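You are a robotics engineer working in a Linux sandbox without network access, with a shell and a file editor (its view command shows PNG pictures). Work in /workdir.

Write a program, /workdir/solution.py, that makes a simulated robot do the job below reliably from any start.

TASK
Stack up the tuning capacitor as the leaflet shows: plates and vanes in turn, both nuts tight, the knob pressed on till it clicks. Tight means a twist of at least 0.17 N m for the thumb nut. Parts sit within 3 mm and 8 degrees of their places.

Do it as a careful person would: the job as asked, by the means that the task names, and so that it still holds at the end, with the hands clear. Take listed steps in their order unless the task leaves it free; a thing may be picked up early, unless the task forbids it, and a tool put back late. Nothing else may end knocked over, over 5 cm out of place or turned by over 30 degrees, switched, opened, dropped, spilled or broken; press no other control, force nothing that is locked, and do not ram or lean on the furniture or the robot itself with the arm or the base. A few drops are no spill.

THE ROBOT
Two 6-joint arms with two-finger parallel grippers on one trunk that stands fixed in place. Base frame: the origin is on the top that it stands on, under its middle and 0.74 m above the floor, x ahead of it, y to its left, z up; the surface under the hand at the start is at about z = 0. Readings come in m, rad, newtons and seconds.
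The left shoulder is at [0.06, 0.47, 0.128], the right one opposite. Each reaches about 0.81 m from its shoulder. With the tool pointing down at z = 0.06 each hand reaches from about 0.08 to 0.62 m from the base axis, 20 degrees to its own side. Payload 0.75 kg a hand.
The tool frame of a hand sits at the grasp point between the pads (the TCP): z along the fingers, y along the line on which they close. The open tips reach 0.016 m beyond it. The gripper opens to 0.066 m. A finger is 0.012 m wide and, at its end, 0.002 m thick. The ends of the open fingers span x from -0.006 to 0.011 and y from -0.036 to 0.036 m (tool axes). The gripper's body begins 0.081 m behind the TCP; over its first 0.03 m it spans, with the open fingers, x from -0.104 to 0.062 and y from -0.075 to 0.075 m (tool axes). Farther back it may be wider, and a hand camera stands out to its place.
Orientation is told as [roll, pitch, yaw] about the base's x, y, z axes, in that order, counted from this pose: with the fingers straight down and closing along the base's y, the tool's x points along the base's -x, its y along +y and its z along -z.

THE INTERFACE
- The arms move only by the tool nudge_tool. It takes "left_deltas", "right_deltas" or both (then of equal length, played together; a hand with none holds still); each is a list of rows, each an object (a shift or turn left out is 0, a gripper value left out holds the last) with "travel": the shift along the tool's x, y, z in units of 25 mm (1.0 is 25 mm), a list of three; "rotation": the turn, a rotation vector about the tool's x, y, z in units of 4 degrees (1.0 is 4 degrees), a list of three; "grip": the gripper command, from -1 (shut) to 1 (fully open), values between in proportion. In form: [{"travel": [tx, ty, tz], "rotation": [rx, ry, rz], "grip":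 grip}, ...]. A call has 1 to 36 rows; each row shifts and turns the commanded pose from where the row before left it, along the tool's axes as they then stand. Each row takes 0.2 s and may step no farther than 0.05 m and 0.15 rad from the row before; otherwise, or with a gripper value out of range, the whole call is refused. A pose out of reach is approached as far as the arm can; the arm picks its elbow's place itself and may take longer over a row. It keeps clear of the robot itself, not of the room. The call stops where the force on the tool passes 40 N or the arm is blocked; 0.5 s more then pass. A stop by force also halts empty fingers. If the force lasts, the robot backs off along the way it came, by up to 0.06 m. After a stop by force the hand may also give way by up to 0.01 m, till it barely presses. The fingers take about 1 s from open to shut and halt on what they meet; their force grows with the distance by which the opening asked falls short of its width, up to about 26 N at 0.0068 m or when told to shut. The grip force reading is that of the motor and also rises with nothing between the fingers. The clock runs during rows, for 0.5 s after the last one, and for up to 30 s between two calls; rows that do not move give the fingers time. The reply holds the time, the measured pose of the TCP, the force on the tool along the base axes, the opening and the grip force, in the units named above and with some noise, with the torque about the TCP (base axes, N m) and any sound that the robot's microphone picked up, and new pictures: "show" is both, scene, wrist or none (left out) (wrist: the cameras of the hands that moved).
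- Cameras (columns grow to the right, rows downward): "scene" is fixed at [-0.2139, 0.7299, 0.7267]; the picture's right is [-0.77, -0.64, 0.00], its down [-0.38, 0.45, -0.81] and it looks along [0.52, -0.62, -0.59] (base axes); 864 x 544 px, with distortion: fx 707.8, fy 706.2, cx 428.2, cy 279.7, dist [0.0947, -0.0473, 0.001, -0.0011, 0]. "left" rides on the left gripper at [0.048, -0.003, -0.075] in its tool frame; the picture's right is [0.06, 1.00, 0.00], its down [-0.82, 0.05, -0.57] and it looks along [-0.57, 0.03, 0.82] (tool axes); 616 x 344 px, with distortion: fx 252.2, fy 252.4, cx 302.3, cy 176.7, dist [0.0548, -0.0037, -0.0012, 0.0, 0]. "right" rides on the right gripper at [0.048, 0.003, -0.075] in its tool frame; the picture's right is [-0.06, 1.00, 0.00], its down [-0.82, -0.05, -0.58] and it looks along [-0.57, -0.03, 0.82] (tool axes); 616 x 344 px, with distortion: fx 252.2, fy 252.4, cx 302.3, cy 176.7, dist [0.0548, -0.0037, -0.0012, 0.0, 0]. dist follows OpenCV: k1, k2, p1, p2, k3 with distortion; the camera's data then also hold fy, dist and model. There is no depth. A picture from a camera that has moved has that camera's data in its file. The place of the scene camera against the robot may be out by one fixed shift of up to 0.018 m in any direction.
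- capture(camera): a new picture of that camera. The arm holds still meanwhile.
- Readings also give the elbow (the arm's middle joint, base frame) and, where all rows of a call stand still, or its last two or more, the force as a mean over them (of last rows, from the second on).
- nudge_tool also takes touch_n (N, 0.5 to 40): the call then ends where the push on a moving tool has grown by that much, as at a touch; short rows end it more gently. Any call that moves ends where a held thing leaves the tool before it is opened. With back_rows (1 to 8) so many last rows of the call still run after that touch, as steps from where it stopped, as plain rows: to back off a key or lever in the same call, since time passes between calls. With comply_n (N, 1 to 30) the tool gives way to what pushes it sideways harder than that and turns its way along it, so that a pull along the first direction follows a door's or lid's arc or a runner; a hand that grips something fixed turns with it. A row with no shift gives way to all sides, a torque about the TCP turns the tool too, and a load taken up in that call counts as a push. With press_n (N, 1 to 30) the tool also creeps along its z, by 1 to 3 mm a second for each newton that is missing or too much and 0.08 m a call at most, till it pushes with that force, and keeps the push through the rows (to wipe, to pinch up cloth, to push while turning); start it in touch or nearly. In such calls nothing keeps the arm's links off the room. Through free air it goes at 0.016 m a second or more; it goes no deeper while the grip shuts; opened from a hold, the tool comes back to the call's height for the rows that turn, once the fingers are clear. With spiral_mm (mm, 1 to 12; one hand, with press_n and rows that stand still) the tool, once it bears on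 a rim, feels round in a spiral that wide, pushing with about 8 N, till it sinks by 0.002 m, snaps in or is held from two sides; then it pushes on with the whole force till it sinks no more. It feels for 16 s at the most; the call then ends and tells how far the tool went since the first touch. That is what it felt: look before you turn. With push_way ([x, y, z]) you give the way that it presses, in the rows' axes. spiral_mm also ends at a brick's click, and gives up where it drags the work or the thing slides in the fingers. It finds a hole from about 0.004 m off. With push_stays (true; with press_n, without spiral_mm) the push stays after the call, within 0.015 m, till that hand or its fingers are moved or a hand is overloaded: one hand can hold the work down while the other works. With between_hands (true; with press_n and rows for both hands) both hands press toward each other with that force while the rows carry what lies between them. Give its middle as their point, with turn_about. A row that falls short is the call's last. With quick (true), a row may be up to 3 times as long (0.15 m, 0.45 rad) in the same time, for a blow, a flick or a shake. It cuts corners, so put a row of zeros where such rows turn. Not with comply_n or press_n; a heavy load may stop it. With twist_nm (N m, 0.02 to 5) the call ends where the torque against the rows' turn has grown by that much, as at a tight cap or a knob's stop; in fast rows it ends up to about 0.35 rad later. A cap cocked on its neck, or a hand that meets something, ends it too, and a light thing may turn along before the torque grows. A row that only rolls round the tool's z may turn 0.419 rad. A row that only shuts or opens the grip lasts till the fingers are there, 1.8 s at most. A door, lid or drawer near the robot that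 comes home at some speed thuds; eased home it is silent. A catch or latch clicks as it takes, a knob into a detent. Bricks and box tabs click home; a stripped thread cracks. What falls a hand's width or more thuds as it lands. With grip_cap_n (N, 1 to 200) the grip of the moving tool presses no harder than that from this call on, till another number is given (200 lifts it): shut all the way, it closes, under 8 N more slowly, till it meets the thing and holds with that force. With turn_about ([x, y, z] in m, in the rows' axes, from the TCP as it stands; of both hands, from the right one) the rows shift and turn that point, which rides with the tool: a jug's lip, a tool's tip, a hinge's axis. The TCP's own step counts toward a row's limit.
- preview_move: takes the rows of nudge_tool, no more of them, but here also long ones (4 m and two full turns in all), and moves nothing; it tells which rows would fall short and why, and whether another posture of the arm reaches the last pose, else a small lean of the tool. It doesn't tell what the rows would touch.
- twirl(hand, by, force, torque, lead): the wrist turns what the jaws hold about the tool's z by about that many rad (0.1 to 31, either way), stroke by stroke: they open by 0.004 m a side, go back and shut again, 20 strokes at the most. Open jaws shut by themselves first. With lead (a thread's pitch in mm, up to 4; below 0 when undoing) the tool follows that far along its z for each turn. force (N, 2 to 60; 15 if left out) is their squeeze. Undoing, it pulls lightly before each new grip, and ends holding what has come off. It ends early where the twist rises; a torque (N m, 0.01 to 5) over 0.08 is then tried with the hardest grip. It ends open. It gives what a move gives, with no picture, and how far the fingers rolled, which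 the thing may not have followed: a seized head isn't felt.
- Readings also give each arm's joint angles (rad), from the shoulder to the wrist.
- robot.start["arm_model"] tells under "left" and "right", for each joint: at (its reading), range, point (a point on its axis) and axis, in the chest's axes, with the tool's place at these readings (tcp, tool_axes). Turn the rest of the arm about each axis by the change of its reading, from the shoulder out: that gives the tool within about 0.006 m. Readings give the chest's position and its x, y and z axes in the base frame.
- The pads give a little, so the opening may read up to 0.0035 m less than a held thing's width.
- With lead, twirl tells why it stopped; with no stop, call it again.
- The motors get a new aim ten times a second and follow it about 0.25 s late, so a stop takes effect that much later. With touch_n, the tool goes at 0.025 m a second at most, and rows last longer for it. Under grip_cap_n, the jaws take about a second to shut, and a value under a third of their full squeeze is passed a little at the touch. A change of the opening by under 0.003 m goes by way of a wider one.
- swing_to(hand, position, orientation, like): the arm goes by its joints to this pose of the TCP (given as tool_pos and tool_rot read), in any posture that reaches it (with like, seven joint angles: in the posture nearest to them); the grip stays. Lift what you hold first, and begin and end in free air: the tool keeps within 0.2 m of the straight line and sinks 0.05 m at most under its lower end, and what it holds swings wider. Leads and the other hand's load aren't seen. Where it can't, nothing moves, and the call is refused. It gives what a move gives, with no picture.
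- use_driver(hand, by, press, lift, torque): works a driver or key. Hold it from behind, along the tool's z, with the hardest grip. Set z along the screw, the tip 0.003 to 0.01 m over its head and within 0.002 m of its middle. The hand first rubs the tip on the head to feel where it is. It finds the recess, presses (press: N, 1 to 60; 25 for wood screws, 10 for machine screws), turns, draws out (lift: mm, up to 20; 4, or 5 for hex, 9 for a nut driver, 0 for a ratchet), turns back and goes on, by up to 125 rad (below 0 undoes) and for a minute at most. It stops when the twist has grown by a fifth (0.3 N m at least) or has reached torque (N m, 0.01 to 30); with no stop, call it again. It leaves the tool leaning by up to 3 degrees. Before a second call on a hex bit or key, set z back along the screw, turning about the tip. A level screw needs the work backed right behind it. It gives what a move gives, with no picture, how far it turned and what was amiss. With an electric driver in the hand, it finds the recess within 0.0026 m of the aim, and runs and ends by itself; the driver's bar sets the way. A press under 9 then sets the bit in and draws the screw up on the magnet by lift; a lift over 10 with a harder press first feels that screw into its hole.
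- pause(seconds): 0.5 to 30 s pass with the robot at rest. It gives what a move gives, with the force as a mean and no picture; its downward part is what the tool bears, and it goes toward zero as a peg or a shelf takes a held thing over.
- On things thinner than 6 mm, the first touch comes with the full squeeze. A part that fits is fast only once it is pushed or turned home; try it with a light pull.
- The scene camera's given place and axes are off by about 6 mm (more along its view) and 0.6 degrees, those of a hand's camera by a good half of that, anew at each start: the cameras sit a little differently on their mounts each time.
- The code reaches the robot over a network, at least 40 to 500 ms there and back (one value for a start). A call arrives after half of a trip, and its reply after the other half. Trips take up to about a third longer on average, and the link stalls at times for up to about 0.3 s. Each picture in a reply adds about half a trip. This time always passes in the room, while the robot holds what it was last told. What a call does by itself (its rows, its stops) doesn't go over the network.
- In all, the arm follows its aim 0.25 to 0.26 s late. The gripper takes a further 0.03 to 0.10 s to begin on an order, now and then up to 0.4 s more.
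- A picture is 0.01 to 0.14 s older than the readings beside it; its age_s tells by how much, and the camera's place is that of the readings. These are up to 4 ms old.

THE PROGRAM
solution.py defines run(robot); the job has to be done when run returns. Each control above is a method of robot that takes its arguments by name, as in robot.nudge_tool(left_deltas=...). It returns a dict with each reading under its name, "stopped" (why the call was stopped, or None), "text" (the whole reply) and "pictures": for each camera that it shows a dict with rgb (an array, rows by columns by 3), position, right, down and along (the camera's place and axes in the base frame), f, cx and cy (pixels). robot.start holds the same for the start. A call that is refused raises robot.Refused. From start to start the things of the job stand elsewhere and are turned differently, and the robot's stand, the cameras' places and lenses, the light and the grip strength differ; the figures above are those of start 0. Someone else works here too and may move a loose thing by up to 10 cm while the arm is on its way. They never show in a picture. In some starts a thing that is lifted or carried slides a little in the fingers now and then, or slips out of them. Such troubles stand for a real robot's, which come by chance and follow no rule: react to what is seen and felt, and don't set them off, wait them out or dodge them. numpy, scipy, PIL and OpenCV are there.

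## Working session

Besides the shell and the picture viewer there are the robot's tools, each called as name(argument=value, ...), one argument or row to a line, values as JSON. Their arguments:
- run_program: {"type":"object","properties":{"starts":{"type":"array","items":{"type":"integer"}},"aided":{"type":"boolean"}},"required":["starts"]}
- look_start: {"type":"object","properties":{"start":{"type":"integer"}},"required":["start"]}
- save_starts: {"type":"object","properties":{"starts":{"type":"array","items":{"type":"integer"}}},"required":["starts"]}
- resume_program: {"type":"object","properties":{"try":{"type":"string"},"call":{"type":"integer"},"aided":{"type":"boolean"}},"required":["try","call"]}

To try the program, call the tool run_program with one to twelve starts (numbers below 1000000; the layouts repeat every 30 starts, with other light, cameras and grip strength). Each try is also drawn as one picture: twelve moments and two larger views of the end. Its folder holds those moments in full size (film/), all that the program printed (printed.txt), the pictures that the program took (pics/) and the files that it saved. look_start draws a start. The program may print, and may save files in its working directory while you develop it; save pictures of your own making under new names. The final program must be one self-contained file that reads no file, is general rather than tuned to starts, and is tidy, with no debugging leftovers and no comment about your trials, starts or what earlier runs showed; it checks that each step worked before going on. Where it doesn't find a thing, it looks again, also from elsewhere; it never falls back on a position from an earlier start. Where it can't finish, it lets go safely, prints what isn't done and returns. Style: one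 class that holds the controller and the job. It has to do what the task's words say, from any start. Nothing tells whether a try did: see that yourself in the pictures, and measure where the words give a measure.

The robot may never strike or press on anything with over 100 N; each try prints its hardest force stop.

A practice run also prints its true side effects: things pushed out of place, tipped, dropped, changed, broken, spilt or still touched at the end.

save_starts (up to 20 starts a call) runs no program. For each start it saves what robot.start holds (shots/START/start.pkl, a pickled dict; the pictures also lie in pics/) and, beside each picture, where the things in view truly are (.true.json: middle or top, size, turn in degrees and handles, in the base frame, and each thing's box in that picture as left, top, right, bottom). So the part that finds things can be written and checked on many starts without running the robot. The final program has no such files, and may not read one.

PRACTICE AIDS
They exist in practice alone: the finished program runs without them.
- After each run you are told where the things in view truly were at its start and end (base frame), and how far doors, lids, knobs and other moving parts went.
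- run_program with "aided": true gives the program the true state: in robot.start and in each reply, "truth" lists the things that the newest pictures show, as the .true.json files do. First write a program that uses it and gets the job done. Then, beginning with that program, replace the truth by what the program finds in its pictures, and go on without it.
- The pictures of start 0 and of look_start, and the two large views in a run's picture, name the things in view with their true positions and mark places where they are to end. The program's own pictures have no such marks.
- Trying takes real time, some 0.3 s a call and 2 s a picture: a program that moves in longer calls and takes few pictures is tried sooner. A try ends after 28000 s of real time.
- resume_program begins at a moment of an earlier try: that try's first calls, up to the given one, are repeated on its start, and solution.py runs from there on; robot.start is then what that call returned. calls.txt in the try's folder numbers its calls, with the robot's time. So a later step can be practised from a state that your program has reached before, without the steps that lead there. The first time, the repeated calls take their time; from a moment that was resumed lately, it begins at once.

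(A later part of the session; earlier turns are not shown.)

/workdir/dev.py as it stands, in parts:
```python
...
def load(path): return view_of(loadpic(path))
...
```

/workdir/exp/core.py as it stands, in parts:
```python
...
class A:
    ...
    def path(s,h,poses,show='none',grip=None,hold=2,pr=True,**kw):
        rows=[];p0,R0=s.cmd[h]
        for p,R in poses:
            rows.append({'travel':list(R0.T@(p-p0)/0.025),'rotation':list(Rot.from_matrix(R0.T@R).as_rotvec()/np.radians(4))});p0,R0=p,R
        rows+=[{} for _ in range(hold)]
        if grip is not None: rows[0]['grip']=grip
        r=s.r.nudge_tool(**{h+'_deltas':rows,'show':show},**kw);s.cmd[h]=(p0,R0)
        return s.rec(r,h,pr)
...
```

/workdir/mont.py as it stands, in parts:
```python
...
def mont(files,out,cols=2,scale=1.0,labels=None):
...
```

View /workdir/runs/023_start27/film.png

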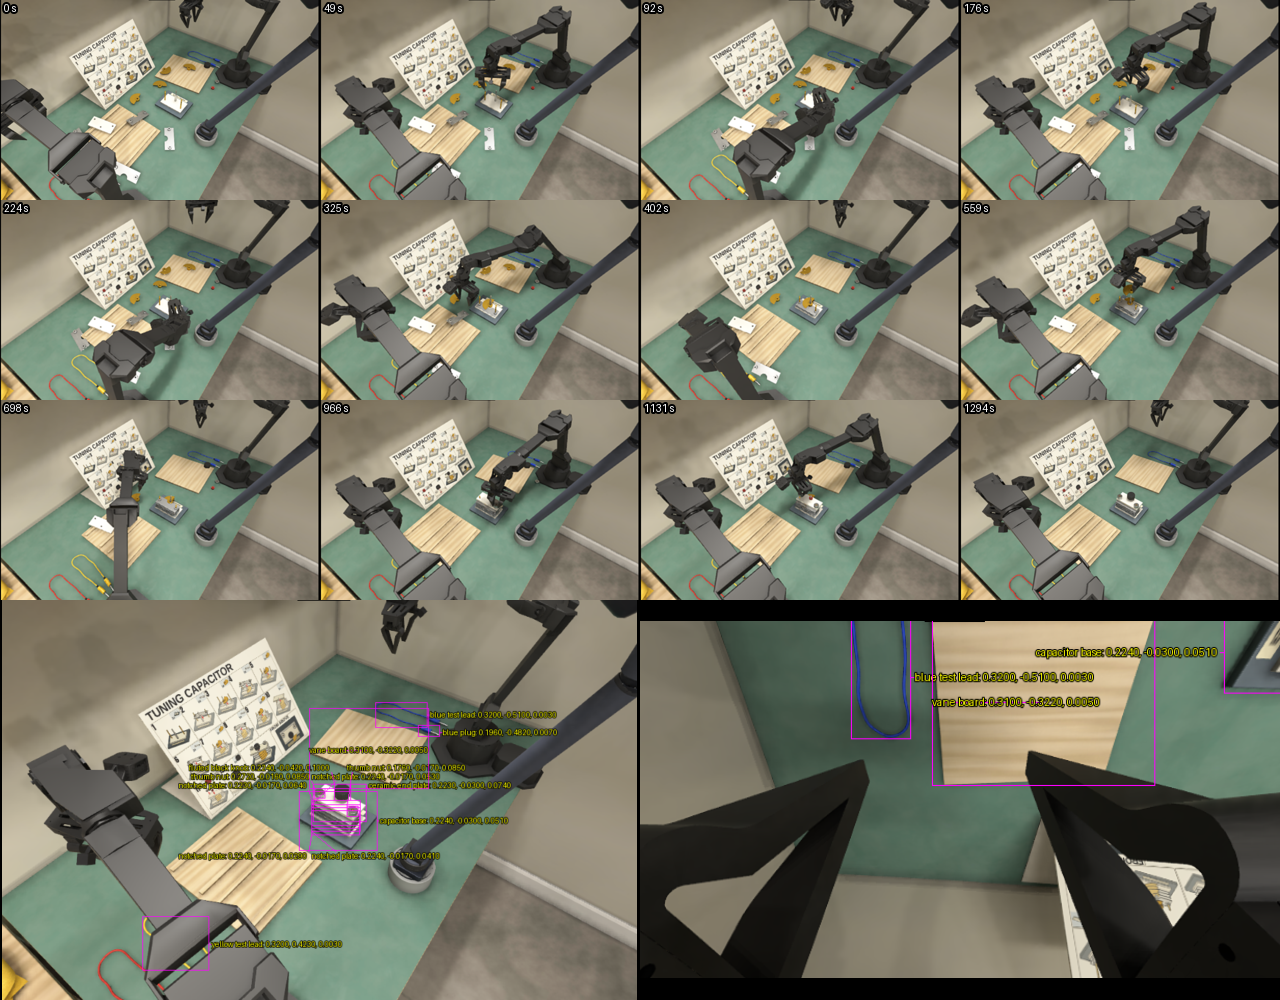

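```bash
cd /workdir && tail -qn1 runs/023_start*/trace.txt; ls -la --time-style=full-iso runs/023_start*/trace.txt runs/023_start*/film.png; grep -v " locate \| below \| load \| base \(left\|right\)\| fingers " runs/023_start27/trace.txt | cut -c1-170 | sed -n '231,400p'
```

```text
489 1341s real time 2497.80 cpu 125.24 pictures 142
217 761s real time 977.13 cpu 134.38 pictures 84
1020 2539s real time 4367.83 cpu 201.83 pictures 312
501 1294s real time 2553.04 cpu 145.62 pictures 168
-rw-r--r-- 1 agent agent 1592374 1970-01-01 00:00:00.000000000 +0000 runs/023_start0/film.png
-rw-r--r-- 1 agent agent   27474 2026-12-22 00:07:02.917487514 +0000 runs/023_start0/trace.txt
-rw-r--r-- 1 agent agent 1508186 1970-01-01 00:00:00.000000000 +0000 runs/023_start18/film.png
-rw-r--r-- 1 agent agent   20804 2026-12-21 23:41:42.805554999 +0000 runs/023_start18/trace.txt
-rw-r--r-- 1 agent agent 1565439 1970-01-01 00:00:00.000000000 +0000 runs/023_start22/film.png
-rw-r--r-- 1 agent agent   52536 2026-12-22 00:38:10.889404586 +0000 runs/023_start22/trace.txt
-rw-r--r-- 1 agent agent 1517753 1970-01-01 00:00:00.000000000 +0000 runs/023_start27/film.png
-rw-r--r-- 1 agent agent   33074 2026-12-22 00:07:59.081485021 +0000 runs/023_start27/trace.txt
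296 813s plunged [-0.9 -1.4 -3.2] 0.0039 (-0.20 -5.60 12.00)
300 821s settle 2 [-0.2284 0.0935 -0.4795]
300 821s over [0.1 0.4 5.5]
301 823s plunged [-1.1 -0.7 -3.3] 0.0039 (-0.50 -4.60 11.60)
305 832s settle 2 [-0.1522 0.3181 0.3688]
305 832s over [-0.1 -0.3 6.4]
306 834s plunged [-1.6 -1.2 -3.2] 0.0036 (-1.20 -4.80 11.50)
314 851s settle 6 [-0.7367 -0.0700 0.7453]
314 851s over [0.5 0.9 6.8]
315 853s plunged [1.8 1.3 -9.7] 0.0035 (1.60 2.80 4.10)
316 855s lowered -0.0020 [2.1 1.6 -1.1] (1.00 3.40 3.40)
319 859s SEAT collar 0.78 80 [0.4 0.3 0.1 0.7 1.7 0.0] 0.0228 (0.78 0.78 0.50 0.38 0.33 0.21 0.11 0.11 0.0400 0.0700)
319 859s TRUTH ((ceramic [224.0 -29.0 75.0] 1.00 0) (red col [225.0 -42.0 84.0] -67.00 0))
319 859s ===== 10 thumb nut 0
319 859s grasp right 5 0.63 5.71 8.04
319 859s grasp right 11 1.42 7.10 18.14
319 859s grasp right 5 0.63 5.71 8.04
320 868s grasp right 5 0.64 5.35 8.39
324 876s settle 2 [0.1569 0.1528 0.4119]
325 877s at grasp [0.0590 -0.0703 -0.0598] [-0.8 1.1 0.3 -1.5 -3.1 -0.8] (0.50 -0.40 4.70)
326 879s shut 0.0235 0.0248
327 881s put down thumb nut [0.5558 -0.3616 0.0192]
331 888s ===== 10 thumb nut 1
331 888s grasp right 11 1.42 7.26 18.14
331 888s grasp right 6 0.0000 0.15 0.0000
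331 888s grasp right 6 0.0000 0.15 0.0000
332 892s grasp right 6 0.0500 0.16 1.84
336 900s settle 2 [0.0294 -0.3833 0.3293]
337 902s at grasp [0.1125 -0.0882 0.3887] [-0.3 -0.0 0.0 -5.4 -4.3 10.3] (1.40 0.40 5.10)
338 903s shut 0.0240 0.0248
343 918s settle 2 [0.4969 -0.4076 -0.9661]
343 918s over [-0.3 -0.6 5.0]
344 920s plunged [-0.9 0.8 -2.3] 0.0043 (-0.70 -4.30 9.60)
348 928s settle 2 [0.4594 -0.1934 -0.6446]
348 928s over [-0.1 -0.7 5.4]
349 930s plunged [0.2 -0.5 -3.8] 0.0037 (0.10 -1.20 5.60)
353 939s stroke 0.87 [0.5 -0.6 5.7] 0.0234 (0.0100 -0.20 0.0700) 33.10 ((0.0900 -100.00 0))
355 947s stroke 1.75 [-0.9 0.6 -2.2] 0.0237 (0.0400 -0.22 0.0600) 33.30 ((0.0890 -55.00 0))
359 958s stroke 2.62 [-1.3 1.2 -2.2] 0.0238 (-0.0700 0.0700 0.0400) 32.80 ((0.0880 -10.00 0))
361 966s stroke 3.49 [1.2 0.1 -2.0] 0.0233 (-0.10 -0.0300 0.0900) 33.10 ((0.0870 36.00 0))
365 977s stroke 4.37 [0.8 0.3 -2.4] 0.0237 (0.0100 -0.0200 0.0600) 32.70 ((0.0870 82.00 0))
367 985s stroke 5.24 [1.1 0.2 0.1] 0.0236 (-0.0600 -0.15 0.0500) 33.30 ((0.0860 128.00 0))
369 995s STOPPED stopped in row 15 (right hand): the torque grew by the amount asked; the commanded pose is now the measured one
369 995s stroke 6.10 [0.9550 -0.0328 0.9430] 0.0237 (-0.0200 0.0400 -0.28) 33.20 ((0.0850 -175.00 0))
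374 1010s twist True 0.99 [0.9 -0.2 16.7] 0.0236 (-0.27 0.0500 0.16) ((0.0850 129.00 0))
379 1021s twist True 0.98 [1.2 -0.2 16.7] 0.0239 (-0.11 -0.0300 0.28) ((0.0850 78.00 0))
384 1033s twist True 0.99 [4.3 -0.4 16.8] 0.0234 (-0.13 0.0100 0.24) ((0.0840 34.00 0))
389 1042s STOPPED stopped in row 4 (right hand): the torque grew by the amount asked; the commanded pose is now the measured one
389 1042s twist False 0.0517 [2.6 -0.6 16.7] 0.0238 (0.0900 -0.13 -0.19) ((0.0840 35.00 0))
393 1047s SEAT thumb nut 0.81 69 [0.2 0.0 1.8 9.0 28.2 -0.0] -0.23 (0.81 0.75 0.46 0.28 0.20 0.20)
393 1047s TRUTH ((red col [223.0 -42.0 84.0] -55.00 1) (thumb n [175.0 -17.0 85.0] 37.00 0))
393 1047s ===== 11 thumb nut 0
393 1047s grasp right 11 1.42 7.21 18.14
394 1052s grasp right 11 1.39 6.45 17.24
397 1057s settle 1 [0.3 -1.1 -0.4]
398 1059s at grasp [-0.0305 -0.3481 -0.8875] [0.4 0.6 0.6 1.0 6.5 6.2] (-0.30 1.00 2.20)
399 1060s shut 0.0237 0.0248
400 1063s put down thumb nut [0.1046 -0.2215 0.0178]
404 1070s ===== 11 thumb nut 1
404 1070s grasp right 10 0.0000 0.11 0.0000
405 1073s grasp right 11 0.0300 0.0900 1.25
409 1080s settle 2 [-0.3590 -0.2081 0.2321]
410 1082s at grasp [-0.1939 0.0009 0.5050] [-1.2 1.1 0.7 0.5 3.8 6.2] (0.80 0.80 2.10)
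411 1083s shut 0.0236 0.0248
419 1102s settle 5 [-0.1347 0.4767 0.6796]
419 1102s over [0.0 0.8 6.7]
420 1104s plunged [-0.8 -0.1 -2.4] 0.0080 (-1.70 -4.10 5.90)
423 1110s settle 1 [-0.1 -0.6 1.4]
423 1110s over [0.2 -0.2 7.4]
424 1112s plunged [-0.3 -1.0 -1.0] 0.0081 (-2.50 -4.90 6.90)
432 1129s settle 6 [0.6002 -0.5296 0.3314]
432 1129s over [0.9 -1.1 6.3]
433 1131s plunged [-0.4 -2.2 -1.7] 0.0040 (-2.60 -6.00 7.20)
439 1143s settle 4 [0.1650 0.6019 0.4572]
439 1143s over [1.0 1.6 6.5]
440 1145s plunged [0.9 0.6 -7.4] 0.0039 (1.80 0.50 5.90)
444 1154s stroke 0.87 [0.6 0.5 3.5] 0.0235 (0.0200 0.0200 0.0600) 32.90 ((0.0900 -49.00 0))
446 1162s stroke 1.75 [0.2 0.5 -2.4] 0.0236 (0.0300 0.17 0.0800) 33.10 ((0.0890 -4.00 0))
448 1170s stroke 2.62 [0.4 -0.1 -2.1] 0.0239 (0.0600 0.0900 0.0500) 33.00 ((0.0890 42.00 0))
450 1177s stroke 3.49 [0.5 0.2 -1.1] 0.0237 (0.0800 0.0700 0.0900) 32.70 ((0.0880 88.00 0))
452 1185s stroke 4.37 [0.2 -0.7 -1.2] 0.0235 (0.11 0.0400 0.10) 32.90 ((0.0870 133.00 0))
454 1192s stroke 5.24 [0.2 -0.5 -1.1] 0.0239 (0.10 0.10 0.0600) 33.30 ((0.0860 180.00 0))
456 1201s STOPPED stopped in row 15 (right hand): the torque grew by the amount asked; the commanded pose is now the measured one
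456 1201s stroke 6.11 [0.2798 -0.6383 -0.5708] 0.0237 (0.0500 0.20 -0.18) 32.80 ((0.0850 -126.00 0))
461 1214s twist True 0.99 [4.4 1.0 18.7] 0.0235 (0.23 0.0100 0.21) ((0.0850 -178.00 0))
466 1226s twist True 0.99 [4.8 0.9 18.4] 0.0234 (0.37 0.0600 0.27) ((0.0850 135.00 0))
471 1237s twist True 0.98 [5.5 1.0 18.2] 0.0237 (0.37 -0.0600 0.34) ((0.0850 87.00 0))
476 1248s STOPPED stopped in row 7 (right hand): the torque grew by the amount asked; the commanded pose is now the measured one
476 1248s twist False 0.44 [8.3 1.1 18.4] 0.0233 (-0.17 0.0600 -0.21) ((0.0850 89.00 0))
480 1253s SEAT thumb nut 0.77 75 [0.2 0.2 -1.8 -7.8 40.3 -0.0] -0.26 (0.77 0.69 0.45 0.28 0.23 0.15)
480 1253s TRUTH ((thumb n [272.0 -16.0 85.0] 90.00 0) (thumb n [176.0 -17.0 85.0] 43.00 0))
480 1253s ===== 12 knob 0
480 1253s grasp right 7 0.0300 1.23 1.28
481 1258s grasp right 8 0.12 0.38 4.50
482 1260s grasp right 8 0.12 0.18 4.55
485 1265s settle 1 [-1.0 0.1 -0.1]
486 1267s at grasp [0.1111 0.0857 0.2944] [-0.1 -0.1 0.1 2.3 8.5 5.2] (-0.60 -0.50 5.90)
487 1268s shut 0.0368 0.0374
491 1279s settle 1 [0.1325 -0.2475 0.4585]
491 1279s over [0.2 -0.2 6.5]
492 1281s plunged [0.3 -0.2 -9.9] 0.0041 (0.80 1.90 2.40)
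493 1282s SOUND heard snap
493 1282s lowered -0.0020 [0.4769 0.1747 -0.6641] (1.30 5.90 0.50)
496 1286s SEAT knob 0.68 61 [-0.0 0.2 -0.3 2.0 -7.8 -0.0] 0.0115 (0.68 0.68 0.45 0.46 0.35 0.23)
496 1286s TRUTH ((thumb n [176.0 -17.0 85.0] 43.00 0) (fluted  [224.0 -42.0 100.0] 64.00 0))
501 1294s real time 2553.04 cpu 145.62 pictures 168
```

```bash
cd /workdir && cat > tr.sh <<'E'
#!/bin/bash
# tr.sh RUN [from to]  : compact trace
grep -v " locate \| below \| load \| base \(left\|right\)\| fingers \| settle \| grasp \(left\|right\)\|s    \[" runs/$1/trace.txt | sed -e 's/; the commanded pose is now the measured one//; s/(the readings are from after the stop)//; s/\(SEAT.*\) (.*/\1/' | awk -v a=${2:-0} -v b=${3:-99999} '$1>=a && $1<=b' | cut -c1-150
E
chmod +x tr.sh; ./tr.sh 023_start22 0 560 | grep -v "TRUTH\|lowered\|SEAT \(plate\|vane\)"
```

```text
15 43s map 0.69 -0.66 0.61 [0.5840 -0.0420 0.0000 0.0000 0.0000 0.0300]
15 43s found base 0.89 [0.3 -0.0 -0.0 -0.0 0.0 -1.6]
21 85s calibrated right [0.0 0.1 0.0 -2.9 -0.4 -1.4] [0.9 0.0 -3.1] [0.3 -0.0 -0.0 0.0 0.0 -1.6]
29 130s calibrated left [0.1596 0.2674 -0.2567 -0.2903 -0.3239 -0.7818] [2.6 0.0 -1.0] [0.3 -0.0 -0.0 0.0 -0.0 -1.6]
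29 130s map 0.69 -0.69 0.60 [0.5880 -0.0420 0.0000 0.0000 0.0000 0.0100]
29 130s found end plate 13 ((0.89 [0.1354 0.3254 0.0087]))
29 130s found plate 10 ((0.97 [0.1642 -0.0157 0.0088]) (0.92 [0.4016 0.2538 0.0207]) (0.85 [0.2287 0.1077 0.0188]) (0.84 [0.3729 0.3498 0.0199]))
29 130s found vane 10 ((0.93 [0.3690 -0.2928 0.0119]) (0.92 [0.2223 -0.2724 0.0092]) (0.91 [0.1228 -0.3478 0.0048]) (0.78 [0.3931 -0.4443 0.0074]))
29 130s found knob 25 ((0.69 [0.2924 -0.1863 0.0057]))
29 130s found thumb nut 44 ((0.84 [0.4304 -0.1115 0.0181]) (0.84 [0.1527 -0.1568 0.0048]))
29 130s found collar 20 ((0.89 [0.3698 -0.1476 -0.0025]))
29 130s shift 0.20 -1.00 None False
29 130s ===== 0 plate 0
35 174s at grasp [0.0517 0.0736 -0.0797] [0.3 0.6 -0.4 2.5 0.3 0.1] (-0.20 -1.20 12.30)
36 175s shut 0.0442 0.0443
41 188s over [-0.6 0.2 8.6 -0.7 0.2 7.0]
42 190s plunged [0.0 -0.2 -11.0 0.0 -0.4 -9.5] 0.0159 (0.20 -0.20 1.20)
46 199s ===== 1 vane 0
52 213s at grasp [-0.1445 -0.0055 0.2136] [0.3 -1.9 0.9 0.0 -1.1 2.0] (0.30 -0.80 6.90)
53 215s shut 0.0509 0.0519
57 225s over [-0.1 -0.6 6.2]
58 227s plunged [1.4 -2.3 -12.7] 0.0062 (1.00 0.50 0.70)
63 237s ===== 2 plate 0
70 255s at grasp [-0.1861 0.0970 0.1571] [-1.8 -0.9 -0.9 1.2 -6.1 3.3] (-1.20 -1.20 5.30)
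71 257s shut 0.0441 0.0443
77 272s over [1.2 0.7 7.0 1.2 0.5 8.2]
78 274s plunged [-0.9 -0.4 -9.0 -0.9 -0.6 -10.3] 0.0005 (0.80 0.10 0.80)
82 283s ===== 3 vane 0
88 299s at grasp [-0.2389 0.0526 -0.0927] [-0.6 -1.1 0.1 1.5 -0.8 -0.9] (0.70 0.60 2.00)
89 301s shut 0.0508 0.0519
94 316s over [-0.4 0.1 4.6]
95 318s plunged [1.4 -0.4 -13.1] 0.0016 (0.90 -1.50 -0.10)
100 328s ===== 4 plate 0
106 344s at grasp [0.0048 -0.0433 -0.2649] [0.7 0.9 0.1 -0.8 0.2 -3.5] (0.90 -0.80 1.90)
107 346s shut 0.0442 0.0443
112 360s over [1.0 -0.2 5.4 1.0 -0.1 6.4]
113 362s plunged [-0.7 -0.5 -10.8 -0.7 -0.6 -11.2] 0.0131 (-0.40 0.0000 -0.40)
117 371s ===== 5 vane 0
123 385s at grasp [0.1340 -0.0902 0.4343] [-0.9 0.3 0.1 1.3 3.3 -1.7] (-0.20 -1.50 9.30)
124 387s shut 0.0514 0.0519
128 398s over [0.6 -0.1 6.4]
129 400s plunged [1.8 -0.7 -12.6] 0.0026 (-0.80 -3.30 0.30)
134 409s ===== 6 plate 0
140 428s at grasp [-0.2415 -0.0485 -0.0990] [-1.2 0.9 0.4 2.0 -4.0 -5.9] (-0.10 0.20 2.20)
141 430s shut 0.0437 0.0443
146 447s over [0.3 0.8 6.7 0.3 0.8 8.2]
147 450s plunged [-1.3 -0.2 -10.7 -1.3 -0.2 -12.0] 0.0050 (0.20 0.60 0.40)
151 458s ===== 7 vane 0
158 476s at grasp [-0.0877 0.1775 0.2745] [-1.6 0.5 -0.1 -1.9 3.2 -1.0] (-0.50 0.70 2.20)
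159 477s shut 0.0507 0.0519
167 497s over [0.0 -0.7 5.8]
168 500s plunged [-0.7 -1.9 -2.3] 0.0308 (-1.80 -2.80 8.20)
169 502s put down vane [0.1122 -0.0792 0.0209]
173 511s ===== 7 vane 1
178 521s at grasp [0.0971 -0.0941 -0.1493] [1.1 -0.8 0.9 3.0 5.4 -0.3] (0.80 1.70 2.20)
179 523s shut 0.0507 0.0519
185 537s over [-0.8 -0.1 5.8]
186 539s plunged [2.0 0.0 -13.4] 0.0017 (-1.20 -3.50 -0.50)
190 547s ===== 8 end plate 0
197 566s at grasp [-0.1612 -0.0983 0.3813] [0.2 0.2 -1.6 4.3 4.3 -2.7] (0.20 -1.20 3.80)
198 567s shut 0.0535 0.0540
199 570s put down end plate [0.0365 0.1955 0.0194]
203 580s ===== 8 end plate 1
209 592s at grasp [0.1407 -0.0078 -0.1997] [0.8 -1.5 -1.3 3.2 -1.1 -3.6] (-1.10 -0.70 1.40)
210 594s shut 0.0536 0.0540
223 627s over [-0.4 1.1 6.3 -0.4 1.3 7.4]
224 629s plunged [-0.5 0.5 -6.8 -0.5 0.1 -7.9] 0.0014 (1.40 -3.30 2.40)
228 636s SEAT end plate 0.81 170 [-0.1 -0.4 -1.6 -9.8 -4.0 1.7] -0.0018
228 636s ===== 9 collar 0
238 661s at grasp [-0.5626 -0.0317 0.9355] [0.9 0.9 -2.5 -7.9 -4.7 -1.3] (-2.40 -1.80 9.50)
239 662s shut 0.0168 0.0180
243 673s over [0.7 0.3 5.8]
244 675s plunged [-1.4 0.7 -3.4] 0.0041 (-2.60 -4.00 10.10)
253 696s over [0.6 0.7 5.7]
254 698s plunged [-1.4 0.6 -4.0] 0.0041 (-1.60 -4.30 9.50)
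260 711s over [-0.5 -0.1 5.8]
261 714s plunged [-2.2 0.1 -3.3] 0.0040 (-1.50 -5.40 8.90)
264 720s over [0.9 0.4 3.7]
265 723s plunged [-1.0 1.1 -3.6] 0.0039 (-2.70 -7.40 11.10)
268 729s over [-0.5 1.1 4.9]
269 731s plunged [-2.7 2.8 -3.8] 0.0049 (-3.30 -6.00 10.70)
277 749s over [0.2 -1.2 4.7]
278 751s plunged [-1.4 -1.4 -3.5] 0.0040 (-2.80 -7.00 12.30)
281 758s over [0.8 0.5 3.7]
282 760s plunged [2.5 -0.3 -13.2] 0.0040 (1.40 -0.80 1.50)
286 767s SEAT collar 0.60 80 [-0.2 0.5 -0.5 -6.0 -5.6 0.0] -0.0384
288 777s SEAT collar 0.71 80 [-0.2 0.5 -0.2 -13.5 -4.1 0.0] 0.0379
288 777s SEAT collar 0.55 81 [0.0 0.1 0.0 -25.4 -1.9 -0.0] 0.0600
288 777s ===== 10 thumb nut 0
295 798s at grasp [1.9 -1.0 5.8] [-0.8 -0.7 1.4 -3.1 -4.0 -0.5] (0.30 0.30 0.80)
296 800s shut 0.0241 0.0248
309 832s over [-1.0 0.8 7.5]
310 834s plunged [-1.1 0.3 -7.9] 0.0075 (-2.10 -5.10 1.20)
314 844s stroke 0.87 [-0.4 -0.1 3.4] 0.0236 (0.0600 0.0500 0.0900) 33.00 ((0.0900 106.00 0))
318 856s stroke 1.75 [-1.6 -0.7 -2.5] 0.0235 (0.0300 0.0600 0.0900) 33.20 ((0.0890 153.00 0))
320 864s stroke 2.62 [-1.6 -0.4 0.9] 0.0237 (0.0000 0.13 0.11) 33.30 ((0.0880 -161.00 0))
324 873s STOPPED stopped in row 4 (right hand): the torque grew by the amount asked
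324 873s stroke 2.76 [-2.4 -0.6 3.3] 0.0238 (-0.0400 -0.23 -0.31) 32.50 ((0.0880 150.00 0))
329 882s stroke 3.63 [0.8 0.6 -3.6] 0.0234 (0.21 -0.0300 0.10) 33.30 ((0.0870 -163.00 0))
333 894s stroke 4.50 [0.5 -0.4 -3.4] 0.0237 (-0.0300 0.14 0.12) 33.10 ((0.0860 -116.00 0))
335 902s stroke 5.38 [-1.1 -0.4 1.0] 0.0236 (-0.0700 0.0900 0.10) 33.50 ((0.0860 -70.00 0))
337 912s STOPPED stopped in row 14 (right hand): the torque grew by the amount asked
337 912s stroke 6.12 [-0.0009 -0.6475 0.6289] 0.0234 (0.0300 -0.0700 -0.26) 32.70 ((0.0850 32.00 0))
342 925s twist True 0.99 [1.1 -5.6 21.6] 0.0002 (-0.17 -0.0800 0.10) ((0.0850 29.00 0))
347 936s twist True 0.99 [3.5 -8.4 18.8] 0.0000 (-0.17 -0.0400 0.12) ()
352 948s twist True 0.99 [1.8 -4.7 18.7] 0.0000 (-0.22 0.0700 0.13) ()
357 959s twist True 0.99 [1.3 -0.8 18.8] 0.0001 (-0.10 0.0900 0.11) ()
362 970s twist True 0.99 [3.2 -6.8 19.3] 0.0000 (-0.0600 -0.0300 0.0500) ()
366 976s SEAT thumb nut 0.0985 76 [-0.0 -0.1 2.3 4.5 -3.1 0.0] -0.39
369 993s SEAT thumb nut 0.12 76 [0.0 -0.2 2.0 6.8 1.8 -0.0] -0.42
369 993s SEAT thumb nut 0.12 76 [-0.0 -0.0 -0.3 5.5 -1.4 0.0] -0.24
369 993s LOST thumb nut [0.3039 -0.0115 0.0000]
374 1028s found end plate 0 ()
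374 1028s found plate 0 ()
374 1028s found vane 0 ()
374 1028s found knob 0 ((0.69 [0.2924 -0.1863 0.0057]))
374 1028s found thumb nut 12 ((0.84 [0.4304 -0.1115 0.0181]))
374 1028s found collar 0 ()
387 1078s found end plate 0 ()
387 1078s found plate 0 ()
387 1078s found vane 0 ()
387 1078s found knob 0 ((0.69 [0.2924 -0.1863 0.0057]))
387 1078s found thumb nut 44 ((0.84 [0.4304 -0.1115 0.0181]))
387 1078s found collar 0 ()
400 1130s found end plate 0 ()
400 1130s found plate 0 ()
400 1130s found vane 0 ()
400 1130s found knob 0 ((0.69 [0.2924 -0.1863 0.0057]))
400 1130s found thumb nut 44 ((0.84 [0.4304 -0.1115 0.0181]) (0.75 [0.4274 -0.1318 0.0188]))
400 1130s found collar 0 ()
400 1130s ===== 10 thumb nut 1
406 1157s at grasp [-0.2750 0.0021 0.2851] [-1.7 1.0 0.9 1.3 -3.2 1.4] (-0.20 -0.40 1.30)
407 1159s shut 0.0239 0.0248
414 1176s over [0.3 -0.0 5.6]
415 1178s plunged [-0.3508 -0.1446 -0.3479] 0.0051 (-1.60 -5.80 5.80)
422 1193s over [-0.1 -0.2 2.2]
423 1195s plunged [-0.5 -1.1 0.2] 0.0040 (-1.00 -2.70 9.50)
429 1209s over [-0.1 -0.8 3.3]
430 1211s plunged [-0.7563 -0.4104 0.3145] 0.0039 (-4.30 -6.50 5.30)
436 1224s over [0.0 1.2 2.4]
437 1226s plunged [-0.2343 0.3215 -0.1036] 0.0036 (-3.10 -7.30 4.80)
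438 1229s put down thumb nut [0.1497 0.0294 0.0219]
442 1237s ===== 10 thumb nut 2
449 1259s at grasp [-0.0238 0.0697 -0.4358] [-0.1 0.5 -0.4 -3.2 1.8 -2.1] (0.80 0.40 1.80)
450 1260s shut 0.0235 0.0248
456 1275s over [0.1 -1.0 6.9]
457 1277s plunged [0.7 2.1 -0.8] 0.0037 (-3.50 4.10 7.80)
461 1286s over [-0.2 -0.6 5.3]
462 1288s plunged [0.5 1.2 -1.1] 0.0043 (-1.10 1.60 8.90)
466 1297s over [-0.9 -1.5 6.7]
467 1299s plunged [-0.9 -0.3 -1.2] 0.0038 (-3.00 3.20 6.40)
473 1312s over [0.7 -0.8 7.1]
474 1314s plunged [1.2 0.9 -1.1] 0.0039 (-3.10 2.80 7.70)
487 1344s over [-1.7 -0.8 6.5]
488 1346s plunged [-0.9 0.1 -1.1] 0.0043 (-0.40 0.60 9.80)
492 1355s over [0.1 -1.1 5.8]
493 1357s plunged [0.4 1.1 -1.6] 0.0039 (-4.20 4.80 6.80)
497 1366s over [-0.4 0.3 6.3]
498 1368s plunged [-0.1 2.4 -1.3] 0.0041 (-3.50 3.90 8.20)
499 1370s put down thumb nut [0.1648 0.0777 0.0212]
503 1379s ===== 10 thumb nut 3
509 1392s at grasp [0.0736 0.2173 0.2035] [0.0702 -0.1253 -0.1631 0.8177 0.8254 0.2244] (-0.30 -0.40 2.00)
510 1394s shut 0.0235 0.0248
516 1409s over [-0.4 -0.3 7.8]
517 1411s plunged [-0.1604 0.8128 -0.5339] 0.0079 (-3.10 2.10 8.90)
523 1424s over [-0.1 -0.3 7.1]
524 1427s plunged [-0.2 1.3 -0.6] 0.0078 (-2.00 2.60 9.00)
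532 1445s over [-0.5 -1.5 6.4]
533 1447s plunged [0.1 0.2 -1.1] 0.0041 (-3.10 4.50 9.10)
539 1460s over [0.9 0.1 6.7]
540 1462s plunged [1.9 1.3 -1.1] 0.0079 (-0.90 2.90 8.40)
548 1480s over [-0.8 -0.1 6.6]
549 1482s plunged [-1.0 2.1 -0.4] 0.0076 (-2.80 4.30 7.40)
554 1494s over [0.3 -1.4 8.2]
555 1496s plunged [0.9154 0.1899 -0.9120] 0.0042 (-2.30 2.80 8.40)
560 1507s over [0.4 1.0 7.0]
```

```bash
cd /workdir && ./tr.sh 023_start18 | grep -v "TRUTH\|lowered\|SEAT \(plate\|vane\)\| over \| found .* 0 (" ; echo; ./tr.sh 023_start0 28 | grep -v "TRUTH\|lowered\|SEAT \(plate\|vane\)\| over \| found \|stroke [0-4]"
```

```text
15 49s map 0.73 -0.72 0.63 [0.6360 -0.0680 0.0000 0.0000 0.0000 -0.0400]
15 49s found base 0.80 [0.4262 -0.0323 0.0040 -0.0151 -0.0179 -0.5759]
22 103s calibrated right [0.0 0.4 -0.2 1.3 -1.7 -1.0] [0.4 2.1 7.1] [0.4205 -0.0120 -0.0001 0.0003 -0.0002 -0.5553]
29 148s calibrated left [1.0 -0.3 1.0 -1.5 -1.6 -0.5] [-1.6 -0.7 4.2] [0.4240 -0.0155 -0.0001 0.0002 -0.0003 -0.5619]
29 148s map 0.75 -0.69 0.60 [0.6360 -0.0400 0.0000 0.0000 0.0000 0.0200]
29 148s found end plate 21 ((0.84 [0.3830 0.1543 0.0187]))
29 148s found plate 14 ((0.95 [0.2089 0.0819 0.0158]) (0.94 [0.4533 0.3516 0.0182]) (0.91 [0.1741 -0.1139 0.0090]) (0.87 [0.2015 0.3538 0.0137]))
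29 148s found vane 9 ((0.93 [0.3047 -0.1857 0.0091]) (0.91 [0.3823 -0.2763 0.0136]) (0.83 [0.1768 -0.3183 0.0066]) (0.82 [0.1840 -0.2222 0.0097]))
29 148s found knob 21 ((0.70 [0.3924 -0.4045 0.0057]))
29 148s found thumb nut 44 ((0.83 [0.2796 0.0425 0.0102]) (0.59 [0.4556 -0.4382 0.0136]))
29 148s found collar 19 ((0.76 [0.4927 -0.1849 0.0059]))
29 148s shift 45.03 1.63 [-0.0840 -0.0145 0.0000] (thumb nut)
35 195s at grasp [0.0964 -0.1193 -0.0785] [-1.4 0.5 0.0 -0.2 -0.5 3.7] (-0.10 -1.50 2.30)
36 197s shut 0.0233 0.0248
37 200s put down thumb nut [0.1199 0.1204 0.0199]
41 209s shift 45.03 0.93 [-0.0840 -0.0145 0.0000] ()
41 209s pull right 1.29 8.03 [0.4153 0.9078 -0.0589]
61 276s calibrated right [-0.5 0.1 0.5 1.2 -1.8 -1.0] [0.4 2.1 7.1] [0.3361 -0.0258 -0.0001 0.0002 -0.0005 -0.5415]
67 316s calibrated left [0.9 0.2 0.7 -1.5 -1.6 -0.4] [-1.5 -0.7 4.2] [0.3368 -0.0270 0.0000 0.0004 -0.0003 -0.5429]
67 316s shift 0.50 -0.70 None False
67 316s ===== 0 plate 0
73 338s at grasp [-0.0897 -0.0903 -0.2226] [-0.1 -0.4 -0.9 -1.2 0.7 1.2] (0.10 -2.10 10.80)
74 340s shut 0.0443 0.0443
81 362s plunged [0.7 -0.8 -11.0 0.7 -1.2 -10.9] 0.0017 (0.20 -1.30 0.0000)
85 374s ===== 1 vane 0
90 389s at grasp [0.0336 0.0118 0.1773] [0.3 -0.7 0.3 2.9 1.4 5.5] (1.20 -0.10 1.60)
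91 391s shut 0.0505 0.0519
96 404s plunged [-0.6 -1.0 -9.2] 0.0018 (1.60 1.50 1.30)
101 417s ===== 2 plate 0
107 434s at grasp [-0.0206 0.0513 0.0294] [1.4 -1.1 3.0 2.7 3.4 3.5] (1.30 -0.50 1.70)
108 436s shut 0.0439 0.0443
113 451s plunged [-0.1 0.4 -10.8 -0.2 -0.1 -12.4] 0.0030 (-0.90 0.20 0.20)
117 463s ===== 3 vane 0
123 480s at grasp [-0.3796 -0.0977 0.2417] [0.9 -0.4 0.1 2.5 -8.1 4.6] (0.40 0.90 1.30)
124 482s shut 0.0506 0.0519
130 500s plunged [-0.8 -1.0 -12.2] 0.0037 (-0.80 -1.20 -1.00)
135 512s ===== 4 plate 0
140 527s at grasp [0.1040 -0.0121 -0.2923] [-0.5 -1.7 -4.9 2.8 -1.9 4.9] (-2.10 -2.90 13.50)
141 529s shut 0.0438 0.0443
143 534s put down plate [0.1500 -0.0060 0.0173]
145 539s STOPPED stopped in row 9 (right hand): the held thing left the tool
145 539s LOST plate [0.1523 -0.0054 0.0000]
148 546s ===== 4 plate 1
150 555s LOST plate [0.2013 0.3517 0.0064]
150 555s ===== 4 plate 2
154 583s found plate 4 ((0.78 [0.1477 0.0209 0.0075]) (0.68 [0.1594 0.4035 0.0099]))
160 608s at grasp [0.0127 0.1723 0.0425] [-0.4 -0.5 -0.7 3.6 0.1 6.8] (0.0000 0.0000 11.40)
161 610s shut 0.0444 0.0443
166 625s plunged [-0.9 -0.5 -9.6 -0.9 -0.7 -9.4] 0.0067 (0.30 1.10 1.40)
170 636s ===== 5 vane 0
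176 651s at grasp [0.0026 -0.1922 -0.0270] [0.4 0.8 1.6 -0.8 -1.0 6.0] (0.90 0.90 1.50)
177 653s shut 0.0509 0.0519
182 669s plunged [0.1 -1.0 -11.1] 0.0022 (1.80 3.30 1.80)
187 680s ===== 6 plate 0
190 0s cannot follow
190 0s ===== 6 plate 1
192 0s cannot follow
192 0s ===== 6 plate 2
194 0s cannot follow
194 0s ===== 6 plate 3
196 0s cannot follow
196 0s ===== 6 plate 4
198 0s cannot follow
198 0s ===== 6 plate 5
200 0s cannot follow
200 0s ===== 6 plate 6
202 0s cannot follow
202 0s ===== 6 plate 7
204 0s cannot follow
204 0s ===== 6 plate 8
206 0s cannot follow
206 0s ===== 6 plate 9
208 0s cannot follow
208 0s ===== 6 plate 10
210 0s cannot follow
210 0s ===== 6 plate 11
212 0s cannot follow
217 761s real time 977.13 cpu 134.38 pictures 84

28 135s calibrated left [1.5 -0.7 0.5 -3.5 -0.4 2.5] [-3.0 -0.1 2.8] [0.3 -0.0 -0.0 -0.0 0.0 2.9]
28 135s map 0.69 -0.69 0.60 [0.5880 -0.0580 0.0000 0.0000 0.0000 -0.0100]
28 135s shift 1.41 0.0586 [-0.0100 0.0044 0.0000] ()
28 135s pull right 0.17 0.0200 [-0.2082 0.9781 -0.0003]
43 216s calibrated right [-0.2 -0.2 -0.4 -0.7 0.3 4.4] [-1.4 0.7 0.1] [0.3 -0.0 0.0 -0.0 0.0 3.0]
49 258s calibrated left [1.4 -0.7 0.5 -3.5 -0.4 2.4] [-3.0 -0.1 2.8] [0.3 -0.0 0.0 -0.0 0.0 3.0]
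49 258s shift 0.0000 -1.20 None False
49 258s ===== 0 plate 0
55 275s at grasp [-0.0387 -0.1348 0.2873] [-1.6 -0.7 -1.3 1.2 -3.1 -0.2] (-3.40 2.90 14.40)
56 277s shut 0.0446 0.0443
63 294s plunged [0.3 -0.5 -11.5 0.3 -1.0 -10.3] 0.0058 (0.10 -1.40 1.20)
67 304s ===== 1 vane 0
73 319s at grasp [0.1 -0.1 1.1] [0.6 0.2 0.9 -6.8 6.9 1.1] (-0.30 0.30 2.10)
74 320s shut 0.0510 0.0519
79 333s plunged [1.2 0.6 -11.8] 0.0033 (-0.60 -1.80 -0.50)
84 343s ===== 2 plate 0
91 362s at grasp [0.0094 -0.1283 0.8616] [-1.5 2.3 -2.7 4.4 -5.6 2.9] (0.60 1.00 13.70)
92 363s shut 0.0443 0.0443
98 379s plunged [-0.3 -0.4 -6.2 -0.3 -0.7 -7.1] 0.0164 (-0.30 -3.10 1.90)
102 388s ===== 3 vane 0
108 406s at grasp [-0.2285 0.0176 -0.2825] [-0.2 1.0 0.6 -1.1 -1.8 0.5] (0.90 0.50 1.90)
109 407s shut 0.0511 0.0519
115 423s plunged [1.4 1.0 -13.6] 0.0026 (-2.40 -6.90 -1.60)
120 433s ===== 4 plate 0
126 449s at grasp [0.0018 0.0769 0.0164] [-1.4 -2.5 0.2 0.1 2.1 3.0] (-0.50 -1.10 5.00)
127 451s shut 0.0435 0.0443
133 468s plunged [0.5 0.2 -10.0 0.5 0.3 -9.1] 0.0036 (0.30 0.90 1.00)
138 476s STOPPED stopped in row 4 (right hand): the held thing left the tool
138 476s LOST plate [0.2813 -0.0236 0.0000]
142 483s ===== 5 vane 0
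148 497s at grasp [0.0952 0.0273 0.9120] [0.3 -0.6 0.3 4.6 -1.8 0.6] (0.60 -1.20 3.00)
149 498s shut 0.0507 0.0519
157 520s plunged [0.8 0.6 -9.7] 0.0023 (-0.10 1.40 0.80)
162 529s ===== 6 plate 0
168 550s at grasp [-0.1664 -0.0418 -0.0604] [-2.2 0.5 -1.9 -6.2 -9.2 0.4] (-4.10 1.80 11.40)
169 551s shut 0.0440 0.0443
180 579s plunged [0.6 -0.9 -10.4 0.6 -0.9 -9.3] 0.0016 (1.50 -0.90 1.40)
184 587s ===== 7 vane 0
193 615s at grasp [-0.1756 0.2458 -0.1196] [0.2 -0.0 0.1 0.4 2.9 -0.1] (0.10 -0.30 0.0000)
194 617s shut 0.0513 0.0519
205 646s plunged [1.2 1.5 -10.7] 0.0027 (-1.60 -3.20 -0.80)
209 654s ===== 8 end plate 0
215 670s at grasp [-0.1701 -0.0002 -0.0024] [1.2 0.6 -0.7 1.0 5.8 9.1] (0.90 -0.70 6.70)
216 672s shut 0.0533 0.0540
230 706s plunged [-0.6 -1.5 8.3 -1.6 -1.2 -5.6] 0.15 (-0.20 -1.80 8.60)
244 739s plunged [-0.5 -1.3 -3.9 -1.1 -1.4 -14.6] 0.12 (0.30 -1.10 0.90)
245 741s put down end plate [0.0995 0.1019 0.0176]
249 750s ===== 8 end plate 1
255 761s at grasp [-0.0480 0.1306 -0.1913] [-0.6 -0.5 -1.3 2.3 -0.2 0.3] (-0.30 -1.60 1.50)
256 763s shut 0.0533 0.0540
272 802s plunged [-0.6 -1.6 -2.0 -1.1 -2.0 -12.1] 0.11 (-1.30 0.80 1.70)
287 837s plunged [-1.0 -1.0 -7.1 -1.1 -1.0 -11.6] 0.0589 (-1.90 1.60 1.40)
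291 844s SEAT end plate 0.75 152 [0.3 0.5 0.7 -12.1 -1.7 -4.1] -0.0894
291 844s ===== 9 collar 0
294 0s cannot follow
294 0s ===== 9 collar 1
304 876s at grasp [-0.3 -0.5 1.1] [-0.2 1.1 -1.0 -0.6 2.0 -1.6] (-0.30 -0.40 2.80)
305 877s shut 0.0170 0.0180
318 909s plunged [1.4 0.6 -10.1] 0.0037 (1.30 1.30 2.20)
322 916s SEAT collar 0.82 72 [-0.0 -0.4 -0.8 -19.6 12.9 -0.0] -0.0124
322 916s ===== 10 thumb nut 0
331 942s at grasp [-0.1 -0.4 1.2] [0.6 0.7 -1.0 -2.1 7.9 1.1] (-0.20 -0.10 1.20)
332 944s shut 0.0239 0.0248
341 966s plunged [-0.2 1.1 -7.9] 0.0039 (-0.60 -2.60 0.20)
365 1029s stroke 5.24 [2.0 -3.7 -2.1] 0.0236 (0.0000 0.15 0.0400) 26.00 ((0.0860 68.00 0))
369 1041s STOPPED stopped in row 15 (right hand): the torque grew by the amount asked
369 1041s stroke 6.11 [-0.1 0.7 2.7] 0.0239 (0.0400 -0.0600 -0.20) 25.70 ((0.0850 120.00 0))
374 1054s twist True 0.98 [4.3 1.2 17.4] 0.0239 (0.22 -0.0800 0.22) ((0.0850 68.00 0))
379 1067s twist True 0.99 [5.1 1.1 17.2] 0.0235 (0.28 -0.19 0.22) ((0.0850 17.00 0))
384 1079s STOPPED stopped in row 10 (right hand): the torque grew by the amount asked
384 1079s twist False 0.79 [4.1 1.4 17.3] 0.0238 (-0.0300 -0.0900 -0.16) ((0.0850 -22.00 0))
388 1086s SEAT thumb nut 0.78 70 [-0.1 0.2 0.1 -1.6 11.1 -0.0] -0.37
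388 1086s ===== 11 thumb nut 0
398 1111s at grasp [0.0501 0.0346 0.2205] [-1.3 -0.7 -0.3 0.1 1.2 6.0] (1.20 0.10 1.80)
399 1112s shut 0.0239 0.0248
409 1137s plunged [-0.2 0.5 -6.3] 0.0040 (0.70 1.10 2.00)
431 1198s stroke 5.24 [-0.3 1.0 -1.0] 0.0236 (0.0400 0.22 0.0500) 25.70 ((0.0860 -38.00 0))
433 1206s STOPPED stopped in row 10 (right hand): the torque grew by the amount asked
433 1206s stroke 5.73 [-0.2 0.7 -1.7] 0.0237 (0.0000 -0.0900 -0.14) 26.00 ((0.0850 159.00 0))
438 1216s twist True 0.99 [3.0 0.4 17.3] 0.0241 (0.0900 -0.10 0.12) ((0.0850 103.00 0))
443 1228s twist True 0.99 [4.1 0.3 17.3] 0.0236 (0.28 -0.0700 0.21) ((0.0850 47.00 0))
448 1240s STOPPED stopped in row 9 (right hand): the torque grew by the amount asked
448 1240s twist False 0.79 [2.5 0.5 17.1] 0.0238 (-0.0200 0.0200 -0.17) ((0.0850 10.00 0))
452 1246s SEAT thumb nut 0.81 69 [0.1 -0.1 2.2 -11.0 1.6 0.0] -0.33
452 1246s ===== 12 knob 0
458 1262s at grasp [0.3 0.9 -1.3] [-1.8 1.6 -0.6 -2.1 4.2 -1.7] (0.40 0.0000 1.90)
459 1263s shut 0.0370 0.0374
475 1302s plunged [-2.7 -1.1 -2.4] 0.0038 (-2.20 -6.90 7.90)
477 1306s SOUND heard snap
481 1312s SEAT knob 0.57 63 [-0.1 -0.1 0.5 -11.6 12.2 -0.0] -0.0636
484 1328s SEAT knob 0.65 60 [-0.4 0.0 -0.5 -1.8 -8.7 -0.0] -0.0184
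484 1328s SEAT knob 0.52 66 [-0.1 0.0 0.7 -9.0 -12.1 -0.0] 0.0022
489 1341s real time 2497.80 cpu 125.24 pictures 142
```

```bash
cd /workdir && cat tmp/v.py dev.py mont.py; ls runs/023_start27/pics | head -5; sed -n '115,122p' runs/023_start27/calls.txt
```

```text
exec(open('dev.py').read())
def crop(f,c,r=45,sc=3):
    im=cv2.imread(f+'.png');im=cv2.copyMakeBorder(im,r,r,r,r,0);x,y=map(int,c);return cv2.resize(im[y:y+2*r,x:x+2*r],None,fx=sc,fy=sc,interpolation=cv2.INTER_CUBIC)
def pic(L,i): return list(L[i]['files'].values())[0]
def jobof(L):
    j=CapacitorJob.__new__(CapacitorJob);j.say=lambda *a:None;j.stack=[];j.parts=[];j.base=None
    j.arms=[Record(hand=h,shoulder=np.array([.06,.47*s,.128]),side=s,errors=np.zeros(21),load=None,seat=inv(read_pose(L[0],h))@load(L[0]['files'][h]).T) for h,s in(('left',1),('right',-1))]
    return j
def viewat(j,L,i,errors=None):
    r=L[i];h=list(r['files'])[0];a=j.arms[h=='right'];a.errors=(errors or r['state']['errors'])[h];k=i
    while h+'_tool_pos' not in L[k]: k-=1
    a.q=inverse(a.shoulder,read_pose(L[k],h));a.width=L[k][h+'_grip_width'];j.base=r['state']['base']
    return j.wrist_view(a,{'pictures':{h:loadpic(r['files'][h])}})
def nearest(v,r,name):
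    T=[t for t in r['truth'] if t['name']==name]
    return min(T,key=lambda t:norm(t['centre']-v.T[:3,3])) if T else None
def joint(V,Ts,make,par,free,sig,reaches=(3,2,2,1.5,1.5,1.5)):
    par=dict(par);Ts=list(Ts);T0=list(Ts)
    for reach in reaches:
        S=make(par);Sk=[make({**par,k:par[k]+.01}) for k in free];H=np.eye(len(free))*1.;g=np.zeros(len(free));R=[]
        for i,v in enumerate(V):
            Ts[i]=T=fit_shape(v,S,Ts[i],sig,(reach,),prior=T0[i]).T;eye=inv(T)[:3,3]
            P,tg,seen=outline(S,eye);pl=apply(T,P);uv=project(v,pl);seen&=shows(v,uv);al=project(v,pl+tg@T[:3,:3].T*1e-4)-uv;al/=np.linalg.norm(al,axis=1)[:,None]+1e-9
            P,uv,n=P[seen],uv[seen],np.c_[al[seen,1],-al[seen,0]];off,st=find_edges(v,uv,n,np.ceil(reach),.6*reach)
            J=((np.array([project(v,apply(T@twist(d),P)) for d in np.eye(6)*1e-5])-uv)*n).sum(2).T/1e-5
            K=((np.array([project(v,apply(T,outline(s,eye)[0][seen])) for s in Sk])-uv)*n).sum(2).T/.01
            w=np.minimum(st/15,1)/(1+(off/(.35*reach))**2)**2/.25;A=np.linalg.inv(J.T@(w[:,None]*J)+np.diag(1/np.square(sig)));B=K.T@(w[:,None]*J)
            pr=J.T@(w*off)-twist_of(inv(T0[i])@T)/np.square(sig)
            H+=K.T@(w[:,None]*K)-B@A@B.T;g+=K.T@(w*off)-B@A@pr;R.append(off[st>0])
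        x=np.linalg.solve(H,g)*1.3
        for k,d in zip(free,x): par[k]+=d
    sd=np.sqrt(np.diag(np.linalg.inv(H)))
    print(' '.join(f'{k}={par[k]:.2f}({s:.2f})' for k,s in zip(free,sd)),'mad',np.median(np.abs(np.concatenate(R))).round(3))
    return par,Ts
import os; os.environ['OMP_NUM_THREADS']='1'; os.environ['OPENBLAS_NUM_THREADS']='1'
import glob,json,pickle,sys,time
sys.path.insert(0,'/workdir')
from mont import mont
for _f in sorted(glob.glob('/workdir/src/*.py')):
    if os.path.basename(_f)<'m': exec(compile(open(_f).read(),_f,'exec'))
_j=''.join(open(f).read() for f in sorted(glob.glob('/workdir/src/*.py')) if os.path.basename(f)>='m')
if _j: open('/workdir/tmp/JOB.py','w').write(_j);exec(compile(_j,'/workdir/tmp/JOB.py','exec'))
np.set_printoptions(linewidth=200,suppress=True,precision=4)
def loadpic(path):
    p=json.load(open(path+'.json'));p['rgb']=cv2.imread(path+'.png')[...,::-1].copy();return p
def load(path): return view_of(loadpic(path))
def runlog(d):
    """log entries with 'files' = {camera: path}"""
    L=pickle.load(open(d+'/log.pkl','rb'));F={c:sorted(f[:-4] for f in glob.glob(f'{d}/pics/*_{c}.png')) for c in('left','right','scene')}
    for c in F: F[c].sort(key=lambda f:int(os.path.basename(f).split('_')[0]))
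    for r in L: r['files']={c:F[c].pop(0) for c in r.get('pictures',{}) if F[c]}
    return L
def draw(v,items,sc=3,crop=True,pad=8):
    im=cv2.resize(v.rgb[...,::-1],None,fx=sc,fy=sc,interpolation=cv2.INTER_CUBIC);A=[]
    for k,(S,T,*cov) in enumerate(items):
        _,uv,_=seen_edges(v,S,T,*cov);A.append(uv)
        for u in (uv+.5)*sc-.5: cv2.circle(im,tuple((u*8).round().astype(int)),7,[(255,0,255),(255,255,0),(0,0,255),(255,0,0)][k%4],-1,cv2.LINE_AA,3)
    uv=np.vstack(A) if A else []
    if crop and len(uv):
        a=np.maximum((uv.min(0)-pad)*sc,0).astype(int);b=((uv.max(0)+pad)*sc).astype(int);im=im[a[1]:b[1],a[0]:b[0]]
    return im
def truth(s):
    T={}
    for f in sorted(glob.glob(f'/workdir/shots/{s%30}/pics/*.true.json')):
        for t in json.load(open(f))['things']: T[(t['name'],tuple(t['centre']))]=t
    return list(T.values())
import sys,cv2,numpy as np
def mont(files,out,cols=2,scale=1.0,labels=None):
    ims=[cv2.imread(f) if isinstance(f,str) else f for f in files]
    ims=[cv2.resize(i,None,fx=scale,fy=scale,interpolation=cv2.INTER_AREA if scale<1 else cv2.INTER_CUBIC) for i in ims]
    h=max(i.shape[0] for i in ims);w=max(i.shape[1] for i in ims)
    rows=(len(ims)+cols-1)//cols
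    M=np.zeros((rows*h,cols*w,3),np.uint8)
    for k,i in enumerate(ims):
        i=i.copy()
        lab=labels[k] if labels else (files[k][-28:] if isinstance(files[k],str) else str(k))
        cv2.putText(i,lab,(4,14),0,0.45,(0,0,255),1)
        M[k//cols*h:k//cols*h+i.shape[0],k%cols*w:k%cols*w+i.shape[1]]=i
    cv2.imwrite(out,M)
if __name__=='__main__':
    mont(sys.argv[4:],sys.argv[1],int(sys.argv[2]),float(sys.argv[3]))
000_left.json
000_left.png
000_right.json
000_right.png
000_scene.json
115 395.9 s nudge_tool
116 398.8 s nudge_tool
117 399.6 s preview_move
118 401.6 s nudge_tool
119 404.2 s nudge_tool
120 406.0 s nudge_tool
121 407.6 s nudge_tool
122 408.9 s nudge_tool
```

```bash
cd /workdir && cat > pm.py <<'E'
# pm.py RUN scale cols call...   montage of the pictures taken at (or last before) these calls
import sys,pickle,glob,os
from mont import mont
def files(d):
    L=pickle.load(open(d+'/log.pkl','rb'));F={c:sorted((f for f in glob.glob(f'{d}/pics/*_{c}.png')),key=lambda f:int(os.path.basename(f).split('_')[0])) for c in('left','right','scene')}
    return {i:[F[c].pop(0) for c in r.get('pictures',{}) if F[c]] for i,r in enumerate(L) if r.get('pictures')}
fs=[];lab=[]
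for a in sys.argv[3:]:
    if '_start' in a: P=files('runs/'+a);run=a;continue
    i=max(k for k in P if k<=int(a));fs.append(P[i][0]);lab.append(f'{run} {i} {os.path.basename(P[i][0])}')
if os.path.exists('tmp/m1.png'): os.remove('tmp/m1.png')
mont(fs,'tmp/m1.png',int(sys.argv[2]),float(sys.argv[1]),lab)
E
python3 pm.py 0.75 3 023_start27 116 118 123 126 135 139 197 201 207 023_start18 150 189 191
```

```text
(no output)
```

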